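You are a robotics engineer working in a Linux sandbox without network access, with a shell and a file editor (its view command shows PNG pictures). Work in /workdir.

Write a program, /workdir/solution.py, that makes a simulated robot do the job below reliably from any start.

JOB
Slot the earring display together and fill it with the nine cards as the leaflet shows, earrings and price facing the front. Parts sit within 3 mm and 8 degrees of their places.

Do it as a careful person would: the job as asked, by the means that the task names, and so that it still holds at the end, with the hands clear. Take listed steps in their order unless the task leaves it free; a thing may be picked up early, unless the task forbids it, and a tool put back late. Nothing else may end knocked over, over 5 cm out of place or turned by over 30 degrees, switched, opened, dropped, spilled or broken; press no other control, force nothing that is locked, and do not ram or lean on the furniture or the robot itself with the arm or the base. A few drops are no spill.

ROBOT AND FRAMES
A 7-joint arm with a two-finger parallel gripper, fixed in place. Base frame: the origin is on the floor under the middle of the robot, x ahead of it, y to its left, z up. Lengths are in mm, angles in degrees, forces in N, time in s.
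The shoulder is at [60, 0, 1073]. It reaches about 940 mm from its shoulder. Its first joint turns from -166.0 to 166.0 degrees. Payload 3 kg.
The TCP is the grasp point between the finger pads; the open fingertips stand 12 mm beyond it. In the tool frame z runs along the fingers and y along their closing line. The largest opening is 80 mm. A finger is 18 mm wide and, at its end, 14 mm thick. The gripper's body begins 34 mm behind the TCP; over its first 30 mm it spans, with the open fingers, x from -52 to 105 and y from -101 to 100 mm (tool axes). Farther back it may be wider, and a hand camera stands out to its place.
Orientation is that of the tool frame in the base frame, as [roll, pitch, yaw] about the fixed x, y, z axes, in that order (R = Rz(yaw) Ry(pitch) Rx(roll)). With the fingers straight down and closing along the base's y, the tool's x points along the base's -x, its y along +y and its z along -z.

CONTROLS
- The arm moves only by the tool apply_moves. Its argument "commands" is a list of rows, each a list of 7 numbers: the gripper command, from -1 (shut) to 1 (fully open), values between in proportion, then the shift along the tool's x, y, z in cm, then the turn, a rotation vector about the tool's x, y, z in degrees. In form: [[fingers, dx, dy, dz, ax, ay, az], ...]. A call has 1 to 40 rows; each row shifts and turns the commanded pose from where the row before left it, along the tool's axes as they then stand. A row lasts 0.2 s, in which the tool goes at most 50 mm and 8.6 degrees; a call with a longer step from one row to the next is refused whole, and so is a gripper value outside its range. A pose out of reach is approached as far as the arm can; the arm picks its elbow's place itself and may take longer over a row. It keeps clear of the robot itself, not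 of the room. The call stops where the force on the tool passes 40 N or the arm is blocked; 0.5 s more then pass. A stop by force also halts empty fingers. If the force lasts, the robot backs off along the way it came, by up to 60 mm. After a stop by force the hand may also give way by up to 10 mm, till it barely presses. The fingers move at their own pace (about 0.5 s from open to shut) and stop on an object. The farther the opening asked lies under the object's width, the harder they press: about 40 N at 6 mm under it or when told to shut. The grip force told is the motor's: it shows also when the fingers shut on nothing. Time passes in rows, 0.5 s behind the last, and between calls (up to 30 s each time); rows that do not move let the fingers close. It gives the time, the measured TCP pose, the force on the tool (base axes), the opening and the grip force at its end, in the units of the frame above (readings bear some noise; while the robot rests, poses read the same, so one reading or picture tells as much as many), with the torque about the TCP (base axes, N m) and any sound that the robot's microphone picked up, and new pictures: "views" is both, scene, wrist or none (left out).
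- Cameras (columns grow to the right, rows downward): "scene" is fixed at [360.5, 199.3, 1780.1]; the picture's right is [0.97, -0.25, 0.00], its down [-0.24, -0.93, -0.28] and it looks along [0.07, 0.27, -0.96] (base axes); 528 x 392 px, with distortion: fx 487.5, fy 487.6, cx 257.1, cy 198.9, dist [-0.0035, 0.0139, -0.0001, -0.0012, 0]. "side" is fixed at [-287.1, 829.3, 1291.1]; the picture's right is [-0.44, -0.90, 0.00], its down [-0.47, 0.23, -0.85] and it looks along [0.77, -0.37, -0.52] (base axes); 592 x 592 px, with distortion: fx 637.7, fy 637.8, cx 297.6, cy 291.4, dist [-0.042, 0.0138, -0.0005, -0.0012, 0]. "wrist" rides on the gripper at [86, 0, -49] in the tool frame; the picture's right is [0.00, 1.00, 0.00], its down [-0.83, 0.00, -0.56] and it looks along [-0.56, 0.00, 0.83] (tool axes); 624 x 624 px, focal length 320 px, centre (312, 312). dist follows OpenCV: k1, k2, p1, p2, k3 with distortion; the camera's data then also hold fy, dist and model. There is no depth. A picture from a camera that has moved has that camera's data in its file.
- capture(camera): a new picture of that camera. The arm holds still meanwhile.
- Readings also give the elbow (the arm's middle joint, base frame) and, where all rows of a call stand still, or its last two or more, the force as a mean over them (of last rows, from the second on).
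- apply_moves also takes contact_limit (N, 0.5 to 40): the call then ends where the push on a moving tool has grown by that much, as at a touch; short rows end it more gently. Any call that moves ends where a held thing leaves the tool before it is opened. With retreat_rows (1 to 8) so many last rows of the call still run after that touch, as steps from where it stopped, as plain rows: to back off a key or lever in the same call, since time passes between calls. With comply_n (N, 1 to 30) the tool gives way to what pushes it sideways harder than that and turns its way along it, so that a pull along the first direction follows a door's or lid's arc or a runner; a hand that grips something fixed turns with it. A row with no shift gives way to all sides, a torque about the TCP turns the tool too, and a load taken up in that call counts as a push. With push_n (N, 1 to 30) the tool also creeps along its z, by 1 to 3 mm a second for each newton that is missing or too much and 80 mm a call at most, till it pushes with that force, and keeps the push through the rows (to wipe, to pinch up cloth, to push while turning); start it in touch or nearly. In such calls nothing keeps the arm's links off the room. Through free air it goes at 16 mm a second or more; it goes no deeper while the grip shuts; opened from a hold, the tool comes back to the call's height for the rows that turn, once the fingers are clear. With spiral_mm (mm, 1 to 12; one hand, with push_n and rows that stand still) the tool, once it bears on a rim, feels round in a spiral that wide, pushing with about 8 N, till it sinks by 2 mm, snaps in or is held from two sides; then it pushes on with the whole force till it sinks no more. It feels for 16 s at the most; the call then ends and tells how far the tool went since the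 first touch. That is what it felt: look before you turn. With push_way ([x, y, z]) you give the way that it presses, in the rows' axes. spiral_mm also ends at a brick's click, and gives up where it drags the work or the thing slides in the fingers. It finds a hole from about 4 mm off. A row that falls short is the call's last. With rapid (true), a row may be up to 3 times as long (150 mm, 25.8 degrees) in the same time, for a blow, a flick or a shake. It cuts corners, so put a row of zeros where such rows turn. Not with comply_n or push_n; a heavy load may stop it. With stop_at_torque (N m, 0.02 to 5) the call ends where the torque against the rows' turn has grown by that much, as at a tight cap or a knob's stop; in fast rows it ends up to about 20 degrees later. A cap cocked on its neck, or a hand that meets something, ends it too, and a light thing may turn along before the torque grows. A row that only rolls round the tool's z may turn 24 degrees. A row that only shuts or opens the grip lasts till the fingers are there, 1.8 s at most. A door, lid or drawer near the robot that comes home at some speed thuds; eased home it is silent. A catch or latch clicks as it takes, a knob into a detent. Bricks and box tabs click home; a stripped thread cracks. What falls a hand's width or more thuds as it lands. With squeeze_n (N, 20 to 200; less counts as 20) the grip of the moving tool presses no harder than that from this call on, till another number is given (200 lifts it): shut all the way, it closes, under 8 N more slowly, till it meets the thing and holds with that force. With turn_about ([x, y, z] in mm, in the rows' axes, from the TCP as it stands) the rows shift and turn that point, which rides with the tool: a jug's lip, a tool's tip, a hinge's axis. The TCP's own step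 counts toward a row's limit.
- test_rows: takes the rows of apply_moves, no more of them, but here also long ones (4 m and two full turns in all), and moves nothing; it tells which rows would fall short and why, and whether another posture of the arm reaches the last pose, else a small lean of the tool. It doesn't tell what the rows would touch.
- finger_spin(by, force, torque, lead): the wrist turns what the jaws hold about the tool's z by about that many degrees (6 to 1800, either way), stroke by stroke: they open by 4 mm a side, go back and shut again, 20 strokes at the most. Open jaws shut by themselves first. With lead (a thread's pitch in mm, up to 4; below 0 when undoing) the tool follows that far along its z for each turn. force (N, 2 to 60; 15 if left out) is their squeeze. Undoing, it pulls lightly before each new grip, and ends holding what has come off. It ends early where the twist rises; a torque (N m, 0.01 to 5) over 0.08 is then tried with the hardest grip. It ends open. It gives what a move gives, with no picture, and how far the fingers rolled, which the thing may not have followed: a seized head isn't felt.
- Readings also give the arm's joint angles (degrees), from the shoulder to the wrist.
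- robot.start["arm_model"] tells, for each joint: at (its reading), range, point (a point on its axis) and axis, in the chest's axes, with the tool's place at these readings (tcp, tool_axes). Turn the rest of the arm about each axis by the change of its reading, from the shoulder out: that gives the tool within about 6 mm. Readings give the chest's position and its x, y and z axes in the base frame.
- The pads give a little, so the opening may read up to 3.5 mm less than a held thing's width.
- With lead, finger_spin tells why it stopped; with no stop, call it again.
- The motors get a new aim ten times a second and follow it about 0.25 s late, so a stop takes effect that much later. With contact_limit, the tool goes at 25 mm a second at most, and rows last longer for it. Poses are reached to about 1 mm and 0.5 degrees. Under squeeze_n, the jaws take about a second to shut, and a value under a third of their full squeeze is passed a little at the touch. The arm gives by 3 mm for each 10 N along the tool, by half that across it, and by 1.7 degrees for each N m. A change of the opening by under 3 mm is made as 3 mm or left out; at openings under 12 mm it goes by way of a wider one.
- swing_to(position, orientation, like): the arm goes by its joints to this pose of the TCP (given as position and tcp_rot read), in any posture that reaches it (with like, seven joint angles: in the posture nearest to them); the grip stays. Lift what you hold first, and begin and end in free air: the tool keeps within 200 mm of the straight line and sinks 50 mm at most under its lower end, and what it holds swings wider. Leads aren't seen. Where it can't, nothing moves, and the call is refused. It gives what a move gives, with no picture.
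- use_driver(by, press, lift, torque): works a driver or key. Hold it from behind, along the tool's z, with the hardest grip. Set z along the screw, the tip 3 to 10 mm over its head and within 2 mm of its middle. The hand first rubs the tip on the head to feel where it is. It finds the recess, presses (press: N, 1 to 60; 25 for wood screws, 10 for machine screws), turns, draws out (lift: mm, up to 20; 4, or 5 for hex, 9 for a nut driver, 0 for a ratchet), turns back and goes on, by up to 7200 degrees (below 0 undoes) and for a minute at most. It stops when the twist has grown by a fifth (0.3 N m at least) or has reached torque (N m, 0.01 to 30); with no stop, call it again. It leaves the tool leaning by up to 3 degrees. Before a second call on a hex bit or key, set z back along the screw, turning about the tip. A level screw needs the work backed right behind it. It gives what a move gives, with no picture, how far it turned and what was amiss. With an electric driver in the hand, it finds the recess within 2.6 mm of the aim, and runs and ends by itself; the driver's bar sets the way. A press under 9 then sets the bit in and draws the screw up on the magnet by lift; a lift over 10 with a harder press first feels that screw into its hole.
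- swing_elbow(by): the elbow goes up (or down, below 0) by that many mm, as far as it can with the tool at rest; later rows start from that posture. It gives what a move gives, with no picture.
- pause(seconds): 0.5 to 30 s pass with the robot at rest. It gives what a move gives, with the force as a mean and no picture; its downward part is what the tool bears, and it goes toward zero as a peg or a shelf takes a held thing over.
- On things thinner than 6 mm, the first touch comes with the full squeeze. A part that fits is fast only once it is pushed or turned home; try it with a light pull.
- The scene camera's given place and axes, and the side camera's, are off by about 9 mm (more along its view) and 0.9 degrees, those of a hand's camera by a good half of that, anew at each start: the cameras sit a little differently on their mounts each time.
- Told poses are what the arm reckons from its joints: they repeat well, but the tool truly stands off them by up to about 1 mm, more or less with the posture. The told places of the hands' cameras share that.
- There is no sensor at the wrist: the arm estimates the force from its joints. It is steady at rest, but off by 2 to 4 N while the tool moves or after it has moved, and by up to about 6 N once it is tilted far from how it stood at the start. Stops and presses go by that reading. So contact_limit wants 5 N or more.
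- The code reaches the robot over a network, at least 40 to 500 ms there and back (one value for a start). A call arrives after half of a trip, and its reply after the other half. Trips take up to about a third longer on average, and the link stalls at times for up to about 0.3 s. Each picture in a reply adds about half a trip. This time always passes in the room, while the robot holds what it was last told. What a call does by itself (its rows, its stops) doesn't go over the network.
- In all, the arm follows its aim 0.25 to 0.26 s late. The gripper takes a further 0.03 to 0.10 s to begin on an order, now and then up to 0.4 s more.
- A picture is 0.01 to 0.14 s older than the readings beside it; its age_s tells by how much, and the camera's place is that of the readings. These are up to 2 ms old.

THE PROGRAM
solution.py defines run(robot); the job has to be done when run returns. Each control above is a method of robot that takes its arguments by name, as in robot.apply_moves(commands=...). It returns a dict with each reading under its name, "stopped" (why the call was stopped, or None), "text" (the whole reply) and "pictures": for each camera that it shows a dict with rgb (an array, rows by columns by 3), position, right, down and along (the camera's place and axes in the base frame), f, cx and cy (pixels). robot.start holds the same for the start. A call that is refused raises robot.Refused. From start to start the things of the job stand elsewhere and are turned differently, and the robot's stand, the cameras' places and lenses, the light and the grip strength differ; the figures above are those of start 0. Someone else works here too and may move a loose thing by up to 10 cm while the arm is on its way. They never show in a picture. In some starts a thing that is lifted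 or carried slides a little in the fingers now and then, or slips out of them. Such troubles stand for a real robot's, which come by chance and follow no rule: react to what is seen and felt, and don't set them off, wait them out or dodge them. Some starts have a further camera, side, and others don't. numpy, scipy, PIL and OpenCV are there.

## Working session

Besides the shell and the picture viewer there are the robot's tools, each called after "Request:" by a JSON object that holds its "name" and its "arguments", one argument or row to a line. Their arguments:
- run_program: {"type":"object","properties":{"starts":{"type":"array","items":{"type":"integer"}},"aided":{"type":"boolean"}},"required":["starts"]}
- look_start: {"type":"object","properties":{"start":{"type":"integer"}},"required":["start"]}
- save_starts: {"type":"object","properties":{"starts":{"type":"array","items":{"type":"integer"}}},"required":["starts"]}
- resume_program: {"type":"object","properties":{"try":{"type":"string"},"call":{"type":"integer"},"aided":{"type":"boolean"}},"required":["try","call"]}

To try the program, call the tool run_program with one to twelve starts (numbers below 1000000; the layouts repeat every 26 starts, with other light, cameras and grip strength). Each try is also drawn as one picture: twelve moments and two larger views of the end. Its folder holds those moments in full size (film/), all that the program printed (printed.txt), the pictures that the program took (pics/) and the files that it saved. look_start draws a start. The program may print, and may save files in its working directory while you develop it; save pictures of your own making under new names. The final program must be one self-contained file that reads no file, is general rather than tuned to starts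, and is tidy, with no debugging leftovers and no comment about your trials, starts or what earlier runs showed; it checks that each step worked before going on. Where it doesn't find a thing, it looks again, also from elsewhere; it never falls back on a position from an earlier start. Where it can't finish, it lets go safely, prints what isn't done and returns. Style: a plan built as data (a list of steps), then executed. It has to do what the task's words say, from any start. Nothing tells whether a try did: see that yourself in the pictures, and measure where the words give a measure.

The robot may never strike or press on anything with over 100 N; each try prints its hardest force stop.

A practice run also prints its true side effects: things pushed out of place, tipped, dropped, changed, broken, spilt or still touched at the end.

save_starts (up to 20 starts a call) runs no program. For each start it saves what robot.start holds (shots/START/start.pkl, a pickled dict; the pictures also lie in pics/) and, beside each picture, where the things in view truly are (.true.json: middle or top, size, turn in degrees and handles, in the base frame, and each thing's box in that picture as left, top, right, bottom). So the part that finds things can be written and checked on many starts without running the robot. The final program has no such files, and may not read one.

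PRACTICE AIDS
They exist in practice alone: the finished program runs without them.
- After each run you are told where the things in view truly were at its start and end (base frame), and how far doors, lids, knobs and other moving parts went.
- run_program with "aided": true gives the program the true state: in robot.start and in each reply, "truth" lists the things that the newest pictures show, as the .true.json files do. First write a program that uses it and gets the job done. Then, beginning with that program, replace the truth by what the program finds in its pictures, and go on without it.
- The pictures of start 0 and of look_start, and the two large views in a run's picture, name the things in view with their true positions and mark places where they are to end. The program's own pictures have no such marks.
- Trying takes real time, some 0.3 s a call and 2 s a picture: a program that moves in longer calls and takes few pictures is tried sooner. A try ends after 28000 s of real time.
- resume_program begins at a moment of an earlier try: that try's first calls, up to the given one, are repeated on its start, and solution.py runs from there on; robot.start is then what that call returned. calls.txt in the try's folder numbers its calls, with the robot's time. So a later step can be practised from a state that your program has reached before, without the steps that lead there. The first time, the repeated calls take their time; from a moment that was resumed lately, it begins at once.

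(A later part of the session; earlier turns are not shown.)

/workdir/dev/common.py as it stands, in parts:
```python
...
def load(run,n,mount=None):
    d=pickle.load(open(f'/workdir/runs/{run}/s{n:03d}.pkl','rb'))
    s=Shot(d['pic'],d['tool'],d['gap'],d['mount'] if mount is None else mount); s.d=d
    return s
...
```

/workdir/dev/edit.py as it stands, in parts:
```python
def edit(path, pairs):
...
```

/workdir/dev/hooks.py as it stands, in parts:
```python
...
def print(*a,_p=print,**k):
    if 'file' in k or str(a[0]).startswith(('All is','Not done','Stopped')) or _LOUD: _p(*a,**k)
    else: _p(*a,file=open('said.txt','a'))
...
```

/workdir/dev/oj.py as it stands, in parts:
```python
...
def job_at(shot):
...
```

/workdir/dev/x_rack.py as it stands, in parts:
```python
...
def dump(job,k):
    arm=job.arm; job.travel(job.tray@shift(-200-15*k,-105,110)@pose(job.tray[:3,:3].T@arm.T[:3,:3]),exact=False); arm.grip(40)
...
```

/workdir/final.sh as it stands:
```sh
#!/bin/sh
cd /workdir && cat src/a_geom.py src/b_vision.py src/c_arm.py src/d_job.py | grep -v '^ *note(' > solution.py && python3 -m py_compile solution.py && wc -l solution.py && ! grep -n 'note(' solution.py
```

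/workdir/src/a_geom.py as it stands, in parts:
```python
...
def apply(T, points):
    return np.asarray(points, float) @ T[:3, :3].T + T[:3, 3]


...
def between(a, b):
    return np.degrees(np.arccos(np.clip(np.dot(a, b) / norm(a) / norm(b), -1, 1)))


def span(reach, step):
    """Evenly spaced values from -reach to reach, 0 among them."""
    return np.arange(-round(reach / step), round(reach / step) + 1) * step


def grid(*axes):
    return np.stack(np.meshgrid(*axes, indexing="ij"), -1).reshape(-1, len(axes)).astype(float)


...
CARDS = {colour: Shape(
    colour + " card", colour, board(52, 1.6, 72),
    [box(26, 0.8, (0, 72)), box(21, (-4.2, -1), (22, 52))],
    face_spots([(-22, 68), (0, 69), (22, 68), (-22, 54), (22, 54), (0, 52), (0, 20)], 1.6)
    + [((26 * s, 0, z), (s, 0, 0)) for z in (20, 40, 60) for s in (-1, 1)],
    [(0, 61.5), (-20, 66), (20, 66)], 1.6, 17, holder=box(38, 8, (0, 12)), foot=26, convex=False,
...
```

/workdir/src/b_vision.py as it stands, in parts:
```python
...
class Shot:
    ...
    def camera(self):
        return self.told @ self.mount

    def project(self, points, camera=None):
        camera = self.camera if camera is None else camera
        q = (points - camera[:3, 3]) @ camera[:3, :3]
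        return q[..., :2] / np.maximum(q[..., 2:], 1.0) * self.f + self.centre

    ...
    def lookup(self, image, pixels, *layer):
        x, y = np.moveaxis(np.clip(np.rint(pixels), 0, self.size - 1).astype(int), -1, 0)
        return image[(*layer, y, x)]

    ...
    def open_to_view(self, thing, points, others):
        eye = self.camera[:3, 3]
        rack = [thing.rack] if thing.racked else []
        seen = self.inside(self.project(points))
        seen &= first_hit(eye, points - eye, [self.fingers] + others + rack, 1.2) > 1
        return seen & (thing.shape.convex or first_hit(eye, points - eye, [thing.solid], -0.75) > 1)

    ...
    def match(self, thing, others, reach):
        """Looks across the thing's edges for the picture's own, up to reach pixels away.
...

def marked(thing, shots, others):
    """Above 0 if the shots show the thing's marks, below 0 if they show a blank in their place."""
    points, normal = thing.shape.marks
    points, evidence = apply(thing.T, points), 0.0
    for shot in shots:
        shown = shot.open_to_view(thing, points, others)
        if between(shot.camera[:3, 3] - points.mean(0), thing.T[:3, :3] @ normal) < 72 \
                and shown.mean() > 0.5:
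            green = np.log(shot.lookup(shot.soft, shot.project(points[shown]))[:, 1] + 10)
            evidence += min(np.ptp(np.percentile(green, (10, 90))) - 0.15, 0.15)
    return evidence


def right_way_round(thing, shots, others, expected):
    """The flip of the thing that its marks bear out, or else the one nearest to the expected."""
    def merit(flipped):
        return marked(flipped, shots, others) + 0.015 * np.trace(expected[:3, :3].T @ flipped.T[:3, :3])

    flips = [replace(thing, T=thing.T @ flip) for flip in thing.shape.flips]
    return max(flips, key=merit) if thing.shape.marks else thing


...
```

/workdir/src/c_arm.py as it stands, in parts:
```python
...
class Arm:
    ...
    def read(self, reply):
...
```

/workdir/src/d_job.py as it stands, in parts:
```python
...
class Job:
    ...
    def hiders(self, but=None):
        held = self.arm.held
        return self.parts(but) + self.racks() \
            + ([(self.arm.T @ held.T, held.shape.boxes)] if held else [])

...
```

```bash
cd /workdir && cat src/c_arm.py; sed -n 262,352p src/d_job.py; cat dev/oj.py; cat /tmp/c.py /tmp/e.py
```

```text
# ---------------------------------------------------------------- moving

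WRIST_MIDDLE, WRIST_RANGE = -45.0, 160.0
CAMERA = (86, 0, -49)
SHOULDER, ARM_LENGTH, HAND_LENGTH, WRIST_OFFSET = np.array([60, 0, 1073]), 716.0, 207.0, 88.0


class Mishap(Exception):
    """Something went wrong that a new look and a new try may mend."""


class DeadEnd(Mishap):
    """A part was looked for everywhere, or there is no way to take it."""


def hand(x, y, z, yaw=0.0, pitch=0.0):
    """A pose of the tool, fingers down. At yaw 0 they close along x and the camera looks to +y.

    A positive pitch raises the camera's side of the hand.
    """
    return shift(x, y, z) @ spin(z=yaw + 90) @ spin(y=180) @ spin(y=pitch)


def spare_reach(tool):
    """How much farther the arm could stretch with the tool at this pose."""
    x, y, z = apply(inv(tool), SHOULDER)
    return ARM_LENGTH - np.hypot(z + HAND_LENGTH, np.hypot(x, y) - WRIST_OFFSET)


def lean(tool):
    return between(tool[:3, 2], (0, 0, -1))


def backed_off(tool, by):
    """The tool, drawn that far upward along the faces of its pads."""
    up = tool[2, :3] * (1, 0, 1)
    return tool @ shift(*by * up / norm(up))


class Arm:
    """The arm and its camera; held is the part in the fingers, at its pose in the tool frame."""

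    def __init__(self, robot):
        self.robot, self.mount = robot, np.eye(4)
        self.opening = min(robot.start["finger_gap"], 80.0)
        self.held, self.held_gap = None, 0.0
        self.read(robot.start)

    def read(self, reply):
        rotation = Rotation.from_euler("xyz", reply["tcp_rot"], degrees=True).as_matrix()
        self.T = pose(rotation, reply["position"])
        self.gap, self.joints = reply["finger_gap"], reply["joint angles"]
        self.stopped = reply["stopped"]
        if self.held and self.gap < min(self.held_gap, self.held.shape.width) / 4:
            name, self.held = self.held.shape.name, None
            raise Mishap(f"the {name} slipped out of the fingers")

    def wrist_at(self, tool):
        """How far from its middle the last joint would about be with the tool at this pose."""
        return wrap(self.joints[6] - WRIST_MIDDLE + heading(tool[:3, 3]) - heading(self.T[:3, 3])
                    - heading(tool[:3, 1]) + heading(self.T[:3, 1]))

    def path(self, goals, step=40.0, eased=True, start=None):
        """The poses, a row apart, on straight ways through the goals; the wrist never winds up."""
        path = [self.T if start is None else start]
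        for goal in goals:
            start = path[-1]
            yaw = self.wrist_at(start) - self.wrist_at(goal) \
                + wrap(heading(goal[:3, 3]) - heading(start[:3, 3]))
            tilt = rotvec(inv(start) @ spin(z=-yaw) @ goal)
            way = goal[:3, 3] - start[:3, 3]
            size = max(norm(way) / step, (abs(yaw) + norm(tilt)) / 8.0)
            count = max(1, int(np.ceil(size * (1.3 if eased else 1))))
            for t in np.arange(1, count + 1) / count:
                t -= 0.3 * eased * np.sin(2 * np.pi * t) / (2 * np.pi)
                rotation = (spin(z=yaw * t) @ start @ spin(*tilt * t))[:3, :3]
                path.append(pose(rotation, start[:3, 3] + way * t))
        return path

    def rows(self, path, openings=None):
        steps = (inv(a) @ b for a, b in zip(path, path[1:]))
        return [np.r_[opening / 40 - 1, step[:3, 3] / 10, rotvec(step)].tolist()
                for step, opening in zip(steps, openings or repeat(self.opening))]

    def can_reach(self, *goals):
        path = self.path(goals, eased=False)
        path = path[:-1:len(path) // 40 + 1] + path[-1:]
        return not self.robot.test_rows(commands=self.rows(path)).get("would fall short")

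    def follow(self, path, openings=None, **options):
        rows = self.rows(path, openings)
        for first in range(0, len(rows), 40):
            self.read(self.robot.apply_moves(commands=rows[first:first + 40], **options))
            if self.stopped:
                return False
        miss = inv(path[-1]) @ self.T
        return norm(miss[:3, 3]) < 6 and norm(rotvec(miss)) < 3

    def move(self, *goals, step=40.0):
        """Goes through the poses in free air; tells whether it got to the last."""
        return self.follow(self.path(goals, step))

    def feel(self, goal, limit=7.0, step=5.0):
        """Goes slowly to the pose; tells whether it got there without a touch."""
        return self.follow(self.path([goal], step, eased=False), contact_limit=limit)

    def settle(self, goal, tip, within=0.3, tries=5):
        """Nudges the tool until its point tip is over that point's place in the goal."""
        for _ in range(tries):
            miss = apply(goal, tip) - apply(self.T, tip)
            tilt = rotvec(goal @ inv(self.T))
            if norm(miss[:2]) < within and abs(miss[2]) < 1 and np.abs(tilt).max() < 0.45:
                return
            tilt = np.where(np.abs(tilt) > 0.25, tilt, 0)
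            self.move(shift(*0.75 * miss) @ about(apply(self.T, tip), spin(*0.75 * tilt)) @ self.T)

    def approach(self, goal, clear, within=2.0):
        """Comes down to the pose by feel, lining up while still that far over it."""
        over = backed_off(goal, clear)
        if not self.feel(over, 9.0):
            return False
        self.settle(over, np.zeros(3), 0.5)
        return self.feel(goal) or norm(self.T[:3, 3] - goal[:3, 3]) < within

    def mend_posture(self, goal, aloft):
        """Over many moves the elbow drifts aside, and a leaning hand may flip the wrist over.

        If that keeps the arm from the goal, it swings back into its first posture, aloft.
        """
        if abs(self.joints[4]) > 90 and not self.can_reach(goal):
            self.move(shift(z=aloft[2, 3] - self.T[2, 3]) @ self.T)
            angles = Rotation.from_matrix(aloft[:3, :3]).as_euler("xyz", degrees=True)
            self.read(self.robot.swing_to(position=aloft[:3, 3].tolist(),
                                          orientation=angles.tolist(),
                                          like=list(self.robot.start["joint angles"])))
            note("swung", self.joints)
        if abs(self.joints[2]) > 30:
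            self.read(self.robot.swing_elbow(by=300))

    def grip(self, opening):
        self.opening, self.held = opening, None
        self.follow([self.T, self.T])
        self.held_gap = self.gap

    def shot(self):
        picture = self.robot.capture(camera="wrist")["pictures"]["wrist"]
        return Shot(picture, self.T, self.gap, self.mount)
    """How far a part is from the pose T: the shift of its foot, and its turn."""
    off = inv(T) @ part.T
    if part.shape is CONE:
        return norm(off[:3, 3]), between(off[:3, 2], (0, 0, 1))
    return norm(off[:3, 3]), min(norm(rotvec(off @ spin(z=a))) for a in part.shape.turns)


class Insertion:
    """Feels the held part into a spot: first across the slot, then along it.

    A board is tilted so that the corner at one end (-1 or 1) of its foot goes in ahead, well
    inside the slot. That corner slides to the slot's end, and the board swings in about it.
    Other parts (end 0) go in level. Places are those of the corner, in the spot's frame.
    """

    def __init__(self, arm, spot, end):
        self.arm, self.held, self.spot, self.end = arm, arm.held, spot, end
        self.foot = end * self.held.shape.foot
        self.tilt = end and np.degrees(np.arcsin((ENTRY + 2.5) / (2 * self.foot)))
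        self.inside, self.entered = self.foot - 5 * end, spot.depth - ENTRY

    def tool(self, x, y, z, tilted=True):
        return self.spot.T @ shift(x, y, z) @ spin(y=self.tilt * tilted) @ shift(-self.foot) \
            @ inv(self.held.T)

    def place(self, x=None):
        return apply(inv(self.spot.T) @ self.arm.T @ self.held.T,
                     (self.foot if x is None else x, 0, 0))

    def descend(self, offset, z):
        arm, x, y = self.arm, self.inside + offset[0], offset[1]
        over = self.tool(x, y, self.spot.depth + 4)
        arm.move(self.tool(x, y, self.place()[2]))
        if arm.feel(over):
            arm.settle(over, apply(self.held.T, (self.foot, 0, 0)))
            arm.feel(self.tool(x, y, z), 10.0, step=2.0)
        note("in", offset, self.place() - (self.inside, 0, 0))

    def withdraw(self):
        self.arm.move(shift(z=10 + max(0, self.spot.depth - self.place()[2])) @ self.arm.T, step=10)

    def sound(self):
        """A touch on the rim tells how low the part hangs in the fingers."""
        shape = self.held.shape
        self.descend((0, 5.5 + shape.width / 2 * bool(shape.foot)), self.spot.depth - 15)
        sunk = max(self.place()[2] - self.spot.depth + 0.5, -8 if self.held.astray else -1.5)
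        self.held.T = inv(self.arm.T) @ shift(z=-sunk) @ self.arm.T @ self.held.T
        self.withdraw()

    def swing_in(self, along, y):
        arm = self.arm
        if self.end or along:
            arm.feel(self.tool(self.foot + self.end + along, y, self.entered), step=2.0)
        x = self.place()[0]
        if not self.end or arm.feel(self.tool(x, y, self.entered, False), 12.0, step=2.0):
            arm.feel(self.tool(x - self.end / 2, y, -5, False), 12.0, step=2.0)
        note("home", along, x - self.foot, self.place(0))
        if self.place(0)[2] < 3:
            return True
        arm.feel(self.tool(x, y, self.entered + 1))
        return False

    def attempt(self, offset):
        self.descend(offset, self.entered)
        x, y, z = self.place()
        if z < self.entered + 2.5 and any(self.swing_in(offset[0] + (self.end or 1) * along, y)
                                        for along in ALONG):
            return True
        self.withdraw()
        return False

    def run(self):
        """Tells whether the part is home."""
        if not (self.held.astray and self.end) and self.attempt((0, 0)):
            return True
        self.sound()
        return any(map(self.attempt, AROUND if self.held.shape is CONE else product([0], ACROSS)))


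# ---------------------------------------------------------------- the job

class Job:
    def __init__(self, robot):
        self.robot, self.arm = robot, Arm(robot)
        self.base = Thing(BASE, np.eye(4))
        self.loose, self.placed, self.holders = [], {"base": self.base}, []
        self.grasp, self.origin, self.lost = None, [], []
        self.phantoms, self.shunned, self.troubled, self.misses = [], [], None, 0

    # What stands where

exec(open('/workdir/dev/common.py').read())
exec(open('/workdir/src/c_arm.py').read()+open('/workdir/src/d_job.py').read())
def note(*a,**k): print(*a)
def job_at(shot):
    st=shot.d['state']; j=Job.__new__(Job); a=j.arm=Arm.__new__(Arm)
    a.T,a.gap,a.opening,a.held,a.mount=shot.tool,shot.d['gap'],shot.d['gap'],None,shot.mount
    a.joints=st.get('joints') or [0]*6+[WRIST_MIDDLE+wrap(heading(a.T[:3,3])-heading(a.T[:3,1])+90+45)]
    j.placed={k:Thing(SH[n],T) for k,(n,T) in st['placed'].items()}; j.base=j.placed['base']
    j.loose=[Thing(SH[n],T,*r) for n,T,*r in st['loose']]; j.holders=[Thing(SH[n],T,True) for n,T in st['emptied']]
    j.holders+=[Thing(t.shape,levelled(t.T),True) for t in j.loose if t.racked and all(norm(h.middle-t.middle)>15 for h in j.holders)]
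    j.phantoms,j.shunned,j.lost=[],[],[]; j.misses=0; a.can_reach=lambda *g:True
    return j
STEP={s.name:s for s in PLAN}
def tell(j,part,step):
    j.loose=[t for t in j.loose if t.shape is not part.shape or t.racked]+[part]; t0=time.time()
    try: p,g,s=j.choose(part.shape,j.seat(step))
    except Mishap as e: print('  ',e); return
    B=inv(j.tray)
    if p is not part: print('   other part')
    elif g is None: print('   push',(B@s[0])[:3,3],(B@s[1])[:3,3],'%.1fs'%(time.time()-t0))
    else: print('   grasp',inv(g.held)[:3,3],g.T[:3,2],'lean %.0f open %.0f slant %.0f risk %.0f'%(lean(p.T@g.T),g.opening,g.slant,g.risk(p,p.lowest<j.tray[2,3]+5)),'->',(B@s.T)[:3,3],(B@s.T)[:3,2],s.depth,'%.1fs'%(time.time()-t0))
exec(open('/workdir/dev/oj.py').read())
np.set_printoptions(precision=1,suppress=True)
j=job_at(load('061_start60',35)); j.loose=[]; st=STEP['black card of the top row']; j.placed.pop(st.name,None); sh=st.shape
def card(x,y,z,n,t):
    t=np.array(t,float); t/=norm(t); n=np.array(n,float); n-=t*(n@t); n/=norm(n)
    return Thing(sh,j.tray@pose(np.c_[np.cross(n,t),n,t],(x,y,z))@shift(z=-36),astray=True)
rims=[shift(x,0,z)@spin(y=o) for x,z,o in sh.rims]
if __name__=='__main__':
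  for c in [(199,8,15,(0,1,10),(0,-10,.7)),(302,-8,15.3,(0,0,10),(0,-10,0)),(320,9,15,(0,1,10),(-2,-10,.7)),(200,58,15,(0,1,10),(0,-10,.7)),(275,58,15,(0,1,10),(0,-10,.7)),(293,43,15.3,(0,0,10),(0,-10,0)),(345,27,14.7,(0,-1,10),(-1,-10,-.7)),(222,26,15,(0,-1,10),(7,-8,-.7))]:
    p=card(*c); j.loose=[p]; res=[]
    for rim,up,yaw,deep,op in product(rims,(-1,1),(90,270),(3.5,4.7,6),(50,65,80)):
        if (p.T@rim)[2,1]*up<0: continue
        for s in range(36,66,2):
            g=scoop(sh,rim,up,yaw,s,deep,0); g=scoop(sh,rim,up,yaw,s,deep,op-g.opening); tool=p.T@g.T
            if j.room(tool,g.opening,p)>0 and j.comes_free(p,g):
                rise=heading((p.T@g.rim)[2,1:3]); res.append((round(s+rise),s,op,deep,rim[0,3],rim[2,3],round(lean(tool)))); break
    res.sort(); print(c[:3],[tuple(map(float,r)) for r in res[:1]],'o65',[tuple(map(float,r)) for r in res if r[2]==65][:1],'o50',[tuple(map(float,r)) for r in res if r[2]==50][:1],flush=True)
exec(open('/workdir/dev/oj.py').read())
import re,glob,sys
np.set_printoptions(precision=2,suppress=True)
for d in sorted(glob.glob('/workdir/runs/06[12]_*')):
    run=d.split('/')[-1]; last=None
    for l in open(d+'/log.txt'):
        m=re.match(r'\[s(\d+) c\d+\] lies',l)
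        if not m: continue
        v=[float(x) for x in re.findall(r'-?\d+\.\d+',l)]; n=int(m.group(1))
        if v[9]<.8 or last is not None and norm(np.array(v[:6])-last)<3 and v[5]*last[5]>0: continue
        last=np.array(v[:6])
        try: j=job_at(load(run,n+1))
        except Exception: continue
        c=[t for t in j.loose if t.astray and norm(apply(inv(j.tray),t.middle)-v[:3])<3]
        if not c: continue
        p=c[0]; shots=[load(run,k) for k in (n-2,n-1,n)]
        print(run[4:],n,p.shape.name[:4],np.round(v[:3]),'nz%.1f'%v[5],np.array([marked(replace(p,T=p.T@f),shots,j.hiders(p)) for f in p.shape.flips]))
```

```bash
cd /workdir && cp -r src src_v12 && cat > /tmp/e2.py <<'E'
exec(open('/workdir/dev/oj.py').read())
import re,glob,sys,pickle
np.set_printoptions(precision=2,suppress=True)
out=[]
for d in sorted(glob.glob('/workdir/runs/06[1235]_*')):
    run=d.split('/')[-1]; last=None
    try: L=open(d+'/log.txt').readlines()
    except Exception: continue
    for l in L:
        m=re.match(r'\[s(\d+) c\d+\] lies',l)
        if not m: continue
        v=[float(x) for x in re.findall(r'-?\d+\.\d+',l)]; n=int(m.group(1))
        if v[9]<.8 or last is not None and norm(np.array(v[:6])-last)<3 and v[5]*last[5]>0: continue
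        last=np.array(v[:6])
        try: j=job_at(load(run,n+1))
        except Exception: continue
        c=[t for t in j.loose if t.astray and norm(apply(inv(j.tray),t.middle)-v[:3])<3]
        if not c or c[0].shape not in CARDS.values(): continue
        p=c[0]; shots=[load(run,k) for k in (n-2,n-1,n)]
        T=p.T if p.T[2,1]<0 else p.T@p.shape.flips[3]
        xs,zs=span(26,.5),np.arange(72,-.1,-.5)
        G=grid(zs,xs); P=apply(T,np.c_[G[:,1],np.full(len(G),-.8),G[:,0]])
        pats=[]
        for s in shots:
            px=np.float32(s.project(P)).reshape(len(zs),len(xs),2)
            im=cv2.remap(s.rgb,px,None,cv2.INTER_LINEAR)
            vis=s.open_to_view(replace(p,T=T),P,j.hiders(p)).reshape(len(zs),len(xs))
            pats.append((im,vis,between(s.camera[:3,3]-P.mean(0),-T[:3,1])))
        ev=[marked(replace(p,T=T@f),shots,j.hiders(p)) for f in (p.shape.flips[0],p.shape.flips[2])]
        out.append((run,n,p.shape.colour,v[:3],v[5],ev,pats,T))
pickle.dump(out,open('/tmp/pats.pkl','wb')); print(len(out))
E
time python3 /tmp/e2.py
```

```text
82
real	1m34.765s
user	1m31.073s
sys	0m1.457s
```

```bash
cd /workdir && cat > /tmp/e3.py <<'E'
import pickle,numpy as np,cv2
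out=pickle.load(open('/tmp/pats.pkl','rb'))
sel=[o for o in out if 0.02<max(o[5])<0.3 or abs(o[5][0]-o[5][1])<.12 and max(o[5])>0.02]
print(len(sel))
sel=sel[:24]
tiles=[]
for run,n,col,p,nz,ev,pats,T in sel:
    t=np.concatenate([np.clip(im*(1.8 if col=='black' else 1),0,255).astype(np.uint8)*np.where(vis,1,.6)[...,None] for im,vis,a in pats],1).astype(np.uint8)
    t=np.concatenate([np.zeros((16,t.shape[1],3),np.uint8),t],0); t=np.ascontiguousarray(np.pad(t,((0,2),(0,8),(0,0))))
    cv2.putText(t,'%s %d %.2f %.2f a%s'%(run[1:3]+'_'+run[9:],n,*ev,[int(a) for _,_,a in pats]),(0,12),0,.42,(255,255,255),1); tiles.append(t)
while len(tiles)%4: tiles.append(tiles[0]*0)
cv2.imwrite('v1.png',np.concatenate([np.concatenate(tiles[i:i+4],1) for i in range(0,len(tiles),4)],0)[...,::-1])
E
python3 /tmp/e3.py
```

```text
15
```

View /workdir/v1.png

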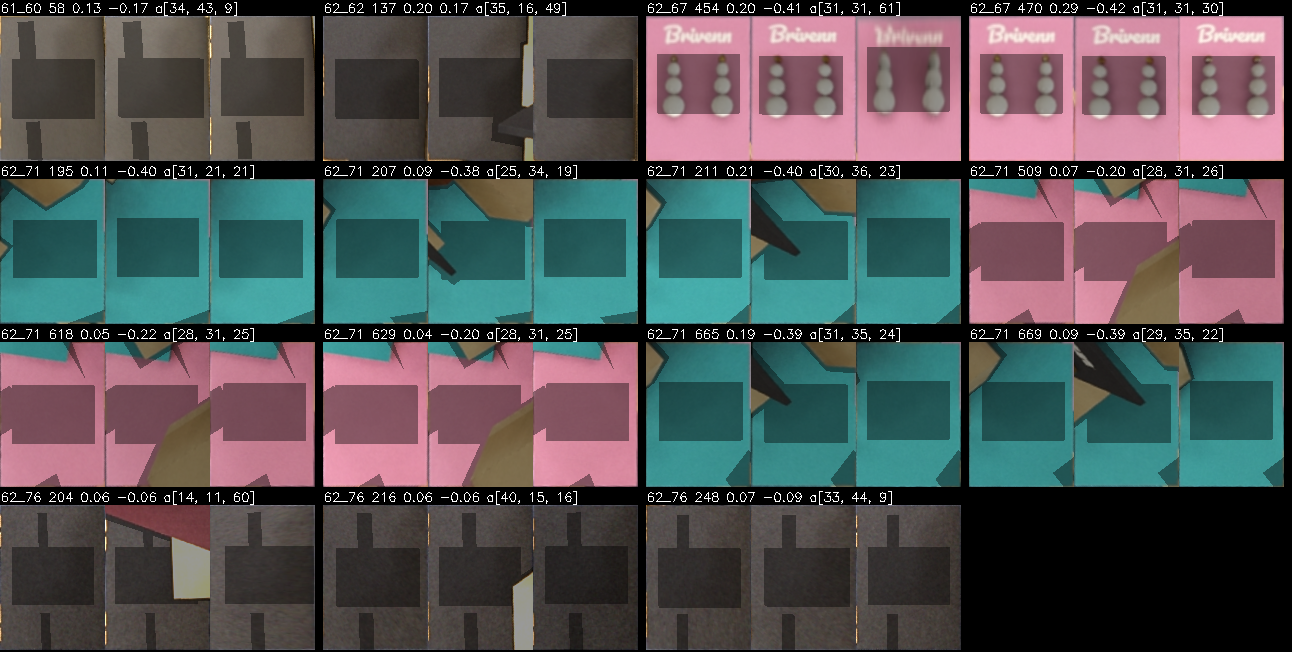

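```bash
cd /workdir && cat > /tmp/e4.py <<'E'
import pickle,numpy as np,cv2
np.set_printoptions(precision=2,suppress=True,linewidth=200)
out=pickle.load(open('/tmp/pats.pkl','rb'))
rows=[]
for run,n,col,p,nz,ev,pats,T in out:
    res=[]
    for flip in (0,1):
        r=[]
        for im,vis,a in pats:
            g=np.log(cv2.GaussianBlur(im[...,1].astype(np.float32),(0,0),.8)+10)
            if flip: g,vis=g[::-1,::-1],vis[::-1,::-1]
            zs=[int((72-z)*2) for z in (60,62,64)]; xs=np.rint((np.arange(-10,11)*1.6+26)*2).astype(int)
            G,V=g[np.ix_(zs,xs)],vis[np.ix_(zs,xs)]
            if a>72 or V.mean()<.5: r.append(np.nan); continue
            x=np.broadcast_to(np.arange(21.),G.shape)[V]; z=np.broadcast_to(np.arange(3.)[:,None],G.shape)[V]
            A=np.c_[x*0+1,x,x*x,z]; e=G[V]-A@np.linalg.lstsq(A,G[V],rcond=None)[0]
            r.append(np.ptp(np.percentile(e,(10,90))))
        res.append(r)
    rows.append((np.nanmax(np.nanmedian(res,1)),run[1:3]+run[9:],n,col,np.array(ev),np.array(res).ravel()))
for r in sorted(rows,key=lambda r:r[0])[30:]: print(*r[1:])
E
python3 /tmp/e4.py 2>/dev/null
```

```text
6267 248 pink [0.3 0. ] [0.12  nan 0.14  nan  nan  nan]
6267 470 pink [ 0.29 -0.42] [0.19 0.2  0.19 0.01 0.01 0.01]
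6267 454 pink [ 0.2  -0.41] [0.21 0.2  0.18 0.01 0.01 0.01]
6267 147 black [0.45 0.  ] [0.52 0.54 0.59  nan  nan  nan]
6262 255 black [ 0.45 -0.35] [0.76 0.59 0.57 0.03 0.03 0.03]
6262 234 black [ 0.45 -0.35] [0.69 0.59 0.58 0.04 0.03 0.02]
6262 259 black [ 0.45 -0.35] [0.67 0.6  0.58 0.04 0.03 0.02]
6262 149 black [ 0.45 -0.35] [0.67 0.6  0.57 0.03 0.03 0.03]
6262 230 black [ 0.45 -0.35] [0.78 0.75 0.54 0.04 0.03 0.03]
6264 92 pink [0. 0.] [nan nan nan nan nan nan]
6264 183 black [0. 0.] [nan nan nan nan nan nan]
6268 85 pink [-0.39 -0.41] [0.01 0.01 0.01 0.01 0.01 0.01]
6268 151 pink [-0.38 -0.42] [0.01 0.01 0.01 0.01 0.01 0.01]
6268 167 pink [-0.41 -0.41] [0.01 0.01 0.01 0.01 0.01 0.01]
6268 223 pink [-0.41 -0.39] [0.01 0.01 0.01 0.01 0.01 0.01]
652 56 teal [-0.39 -0.4 ] [0.01 0.01 0.01 0.01 0.01 0.01]
6267 486 pink [-0.4  -0.39] [0.01 0.01 0.01 0.01 0.01 0.01]
6268 155 pink [-0.39 -0.39] [0.01 0.01 0.01 0.01 0.01 0.01]
6268 139 pink [-0.36 -0.39] [0.01 0.01 0.01 0.01 0.01 0.01]
6267 515 pink [-0.41 -0.41] [0.01 0.01 0.01 0.01 0.01 0.01]
6267 569 pink [-0.4 -0.4] [0.01 0.01 0.01 0.01 0.01 0.01]
6268 207 pink [-0.41 -0.4 ] [0.01 0.01 0.01 0.01 0.01 0.01]
6268 144 pink [-0.38 -0.38] [0.01 0.01 0.01 0.01 0.01 0.01]
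652 26 teal [-0.41 -0.41] [0.01 0.01 0.01 0.01 0.01 0.01]
6273 105 teal [-0.4  -0.41] [0.01 0.01 0.01 0.01 0.01 0.01]
6271 183 teal [-0.37 -0.4 ] [0.01 0.01 0.01 0.01 0.01 0.01]
6271 129 pink [-0.41 -0.4 ] [0.01 0.02 0.01 0.01 0.01 0.01]
6267 511 pink [-0.4  -0.38] [0.01 0.01 0.01 0.01 0.02 0.01]
6273 93 teal [-0.31 -0.4 ] [0.02 0.02 0.01 0.01 0.01 0.01]
6268 309 black [-0.39 -0.38] [0.01 0.01 0.01 0.02 0.01 0.02]
6273 214 black [-0.36 -0.34] [0.02 0.01 0.02 0.02 0.02 0.02]
6271 195 teal [ 0.11 -0.4 ] [ nan 0.03 0.02 0.01 0.02 0.01]
6273 210 black [-0.34 -0.37] [0.02 0.02 0.02 0.02 0.02 0.02]
6271 268 pink [-0.12 -0.16] [0.02 0.02 0.03 0.01  nan 0.01]
6271 191 teal [-0.22  0.02] [0.02 0.02 0.02  nan 0.02 0.02]
6271 187 teal [-0.14 -0.  ] [0.02 0.02 0.02 0.02  nan 0.02]
6271 207 teal [ 0.09 -0.38] [0.02  nan 0.03 0.01 0.02 0.01]
6271 665 teal [ 0.19 -0.39] [0.03 0.03 0.02 0.01 0.01 0.01]
6273 268 black [-0.35 -0.3 ] [0.02 0.02 0.02 0.03 0.03 0.02]
6276 85 pink [-0.37 -0.29] [0.02 0.02 0.02 0.03 0.03 0.03]
6271 669 teal [ 0.09 -0.39] [0.03 0.02 0.04 0.02 0.01 0.02]
6271 211 teal [ 0.21 -0.4 ] [0.03 0.04 0.04 0.01 0.01 0.02]
6276 195 black [-0.27 -0.27] [0.05 0.05 0.05 0.06 0.05 0.05]
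6276 204 black [ 0.06 -0.06] [0.05  nan 0.05 0.06 0.07 0.06]
6276 170 black [-0.26 -0.25] [0.06 0.05 0.05 0.08 0.07 0.06]
6276 248 black [ 0.07 -0.09] [0.06 0.05 0.07 0.09 0.07 0.07]
6276 216 black [ 0.06 -0.06] [0.07 0.06 0.07 0.07 0.08 0.08]
6271 618 pink [ 0.05 -0.22] [0.13 0.09 0.05 0.02  nan 0.01]
6271 629 pink [ 0.04 -0.2 ] [0.12 0.1  0.05 0.01  nan 0.01]
6271 509 pink [ 0.07 -0.2 ] [0.12 0.11 0.05 0.02  nan 0.02]
6276 140 teal [0. 0.] [nan nan nan nan nan nan]
6276 199 black [0. 0.] [nan nan nan nan nan nan]
```

```bash
cd /workdir && cat > /tmp/ed.py <<'E'
exec(open('dev/edit.py').read())
edit('src/b_vision.py',[
(('def marked(','def right_way_round('),'''def marked(thing, shots, others):
    """Above 0 if the shots show the thing's marks, below 0 if they show mere shading there."""
    local, normal = thing.shape.marks
    points, evidence = apply(thing.T, local), 0.0
    for shot in shots:
        shown = shot.open_to_view(thing, points, others)
        if between(shot.camera[:3, 3] - points.mean(0), thing.T[:3, :3] @ normal) < 72 \\
                and shown.mean() > 0.5:
            green = np.log(shot.lookup(shot.soft, shot.project(points[shown]))[:, 1] + 10.0)
            shading = np.c_[np.ones(len(local)), local, local[:, 0] ** 2][shown]
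            green = green - shading @ np.linalg.lstsq(shading, green, rcond=None)[0]
            evidence += min(2 * np.ptp(np.percentile(green, (10, 90))) - 0.2, 0.15)
    return evidence


''')])
E
python3 /tmp/ed.py && cat > /tmp/e5.py <<'E'
exec(open('/workdir/dev/oj.py').read())
import re,glob,sys
np.set_printoptions(precision=2,suppress=True,linewidth=200)
for d in sorted(glob.glob('/workdir/runs/06[01]_*')):
    run=d.split('/')[-1]; step=None; res={}
    for l in open(d+'/log.txt'):
        m=re.match(r'\[s(\d+) c\d+\] (==|check) (.*)',l)
        if not m: continue
        if m.group(2)=='==': step=m.group(3).strip(); continue
        if 'card' not in step and step!='plaque': continue
        n=int(m.group(1))
        try: j=job_at(load(run,n+1)); p=j.placed[step]
        except Exception: continue
        shots=[load(run,k) for k in (n-1,n)]
        res.setdefault(p.shape.colour,[]).append([marked(p,[s],j.hiders(p)) for s in shots])
    print(run,*[k[:2]+str(np.sum(v,1)) for k,v in res.items()],flush=True)
E
time python3 /tmp/e5.py
```

```text
060_start60
061_start60 bl[0.15]
real	0m2.931s
user	0m2.075s
sys	0m0.357s
```

```bash
cd /workdir && ls runs | tail -50 | tr '\n' ' '; cat dev/common.py | head -40
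```

```text
051_start12 051_start14 051_start8 051_start9 052_start1 052_start14 052_start2 052_start6 052_start7 052_start8 053_start52 053_start53 054_start52 055_start7 056_start1 056_start2 056_start6 056_start8 057_start54 057_start55 058_start56 058_start57 058_start58 058_start59 058_start60 058_start61 058_start62 058_start63 058_start64 058_start65 058_start66 058_start67 059_start66 060_start60 061_start60 062_start62 062_start63 062_start64 062_start67 062_start68 062_start71 062_start73 062_start76 063_start10 063_start12 063_start2 064_start10 064_start2 065_start10 065_start2 import sys,pickle,time,glob,os
_src=''.join(open('/workdir/src/'+f).read() for f in ('a_geom.py','b_vision.py'))
exec(_src)
np.set_printoptions(precision=2,suppress=True,linewidth=160)
def load(run,n,mount=None):
    d=pickle.load(open(f'/workdir/runs/{run}/s{n:03d}.pkl','rb'))
    s=Shot(d['pic'],d['tool'],d['gap'],d['mount'] if mount is None else mount); s.d=d
    return s
def overlay(shot,things,others=None,scale=2,crop=None,colour=(0,255,0),pts=True):
    im=cv2.resize(shot.rgb,None,fx=scale,fy=scale,interpolation=cv2.INTER_CUBIC)
    for t in things:
        oth=[o.solid for o in things if o is not t] if others is None else others
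        local,pix,across,found,outline=shot.match(t,oth,2.5)
        if not len(local): continue
        p=shot.project(apply(t.T,local))
        for q,f,m in zip(p,found,pix):
            ok=f and norm(q-m)<1.2
            cv2.circle(im,tuple(np.rint(((q+.5)*scale-.5)*16).astype(int)),max(12,scale*6),colour if ok else (255,0,0),-1,cv2.LINE_AA,4)
    if crop is not None:
        c=shot.project(np.array(crop[0],float)); r=crop[1]
        x0,y0=np.clip(np.rint(c-r),0,624-2*r).astype(int)
        im=im[y0*scale:(y0+2*r)*scale,x0*scale:(x0+2*r)*scale]
    return np.ascontiguousarray(im[::-1,::-1])
def sheet(ims,cols,out='/workdir/v1.png'):
    from PIL import Image
    ims=list(ims)
    while len(ims)%cols: ims.append(ims[0]*0)
    Image.fromarray(np.vstack([np.hstack(ims[i:i+cols]) for i in range(0,len(ims),cols)])).save(out)
def recal(run):
    f=f'/workdir/runs/{run}/cal2.pkl'
    if os.path.exists(f): return pickle.load(open(f,'rb'))
    D,_=pickle.load(open(f'/workdir/runs/{run}/cal.pkl','rb'))
    shots=[load(run,n,np.eye(4)) for n in range(1,7)]
    D=shift(*D[:3,3])@spin(z=heading(D[:3,0]))
    firsts=[]
    for s in shots:
        ranked=rank(BASE,[s],[spin(z=heading(D[:3,0])+a) for a in span(1.5,1.5)],apply(D,grid(span(21,3),span(21,3),span(21,3))))
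        fits=[fit(Thing(BASE,T),[s],[],(10,10,10,1.5,1.5,3),reaches=(8,6,4,2.5,2)) for T in islice(distinct(ranked,BASE,4),3)]
        firsts.append(max(fits,key=lambda t:t.quality))
    base=fit(Thing(BASE,D),shots,[],(10,10,10,1,1,3),reaches=(2.5,3,2,2),mount_sigmas=(5,5,5,.6,.6,.6),firsts=firsts)
```

```bash
cd /workdir && sed -i "s/06\[01\]_\*/05[78]_*/" /tmp/e5.py && time python3 /tmp/e5.py
```

```text
Traceback (most recent call last):
  File "/tmp/e5.py", line 6, in <module>
    for l in open(d+'/log.txt'):
             ~~~~^^^^^^^^^^^^^^
FileNotFoundError: [Errno 2] No such file or directory: '/workdir/runs/057_start54/log.txt'

real	0m2.196s
user	0m1.246s
sys	0m0.238s
```

```bash
cd /workdir && ls runs/057_start54 runs/058_start56 | head -20; ls runs/058_start56 | wc -l; ls runs/058_start56/*.pkl | wc -l; df -h /workdir | tail -1; cat dev/hooks.py
```

```text
runs/057_start54:
calls.txt
film
film.png
pics
printed.txt
solution.py

runs/058_start56:
calls.txt
film
film.png
log.txt
pics
printed.txt
replies.txt
s001.pkl
s002.pkl
s003.pkl
s004.pkl
138
130
/dev/vda        252G   34G   48G  42% /


# ======== development hooks
import pickle as _pk, time as _time
_n=[0]; _log=open('log.txt','a'); _job=[None]; _t0=_time.time()
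def _fmt(a):
    if isinstance(a,(np.ndarray,tuple,list)) and len(a) and not isinstance(a[0],str): return '('+' '.join('%.1f'%v for v in np.ravel(a))+')'
    if isinstance(a,(float,np.floating)): return '%.2f'%a
    return str(a)
def note(*a,only=True):
    if not only: return
    print('[s%d c%d]'%(_n[0],_calls[0]),*map(_fmt,a),file=_log,flush=True)
_calls=[0]
_shot=Arm.shot
def _save_shot(self):
    _r=self.robot.capture(camera='wrist'); s=Shot(_r['pictures']['wrist'],self.T,self.gap,self.mount); _n[0]+=1; _calls[0]+=1; s.n=_n[0]; j=_job[0]
    state=dict(tray=j.tray,loose=[(t.shape.name,t.T,t.racked,t.astray) for t in j.loose],joints=self.joints,placed={k:(t.shape.name,t.T) for k,t in j.placed.items()},held=self.held and (self.held.shape.name,self.held.T),emptied=[(t.shape.name,t.T) for t in j.holders])
    _pk.dump(dict(pic=dict(rgb=s.rgb,f=s.f,cx=312.,cy=312.,position=s.told[:3,3],right=s.told[:3,0],down=s.told[:3,1],along=s.told[:3,2]),tool=s.tool,gap=self.gap,mount=self.mount,state=state,truth=_r.get('truth')),open(f's{_n[0]:03d}.pkl','wb'))
    return s
Arm.shot=_save_shot
_read=Arm.read
def _log_read(self,reply):
    _calls[0]+=1; self.reply=reply
    t=reply.get('text','')
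    if (reply['stopped'] and 'as much as was asked' not in t): note('   reply:',reply['stopped'][8:70],'gap',reply['finger_gap'],'F',np.array(reply['wrist_force']))
    open('replies.txt','a').write('c%d %s\n'%(_calls[0],t.replace('\n',' | ')))
    _read(self,reply)
Arm.read=_log_read
_init=Job.__init__
def _keep(self,robot):
    _job[0]=self; _init(self,robot)
Job.__init__=_keep
def print(*a,_p=print,**k):
    if 'file' in k or str(a[0]).startswith(('All is','Not done','Stopped')) or _LOUD: _p(*a,**k)
    else: _p(*a,file=open('said.txt','a'))
_LOUD=False
```

```bash
cd /workdir && sed -i "s/05\[78\]_\*/058_*/" /tmp/e5.py && time python3 /tmp/e5.py
```

```text
058_start56 pu[0.3] pi[0.15 0.15 0.15] te[0.15 0.15 0.15] bl[0.15 0.15 0.15]
058_start57 pu[0.15] pi[0.15 0.13 0.15] te[0.15 0.15 0.15] bl[0.15 0.15 0.15 0.15]
058_start58 pu[0.3] pi[0.15 0.15 0.15] te[0.15 0.15 0.  ] bl[0.15 0.   0.15 0.15 0.  ]
058_start59 pu[0.3] pi[0.15 0.15 0.15] te[0.15 0.15 0.15] bl[0.15 0.15 0.15]
058_start60 pu[0.3] pi[0.15 0.15 0.15] te[0.15 0.15 0.15] bl[0.15 0.15]
058_start61 pu[0.15] pi[0.15 0.15 0.15] te[0.15 0.15 0.15] bl[0.15 0.15 0.15 0.15]
058_start62 pu[0.15] pi[0.15 0.15 0.15] te[0.15 0.15 0.15] bl[0.15 0.15 0.15]
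058_start63 pu[0.3] pi[0.15 0.15 0.15] te[0.15 0.15 0.15] bl[0.15 0.15 0.15]
058_start64 pu[0.3] pi[0.15 0.15 0.3 ] te[0.15 0.15 0.15] bl[0.15 0.15]
058_start65 pu[0.3] pi[0.15 0.15 0.15] te[0.15 0.15 0.15] bl[0.15 0.15 0.15]
058_start66 pu[0.3] pi[0.15 0.15 0.15] te[0.15 0.15] bl[0.15 0.15 0.15]
058_start67
real	0m59.157s
user	0m55.767s
sys	0m1.446s
```

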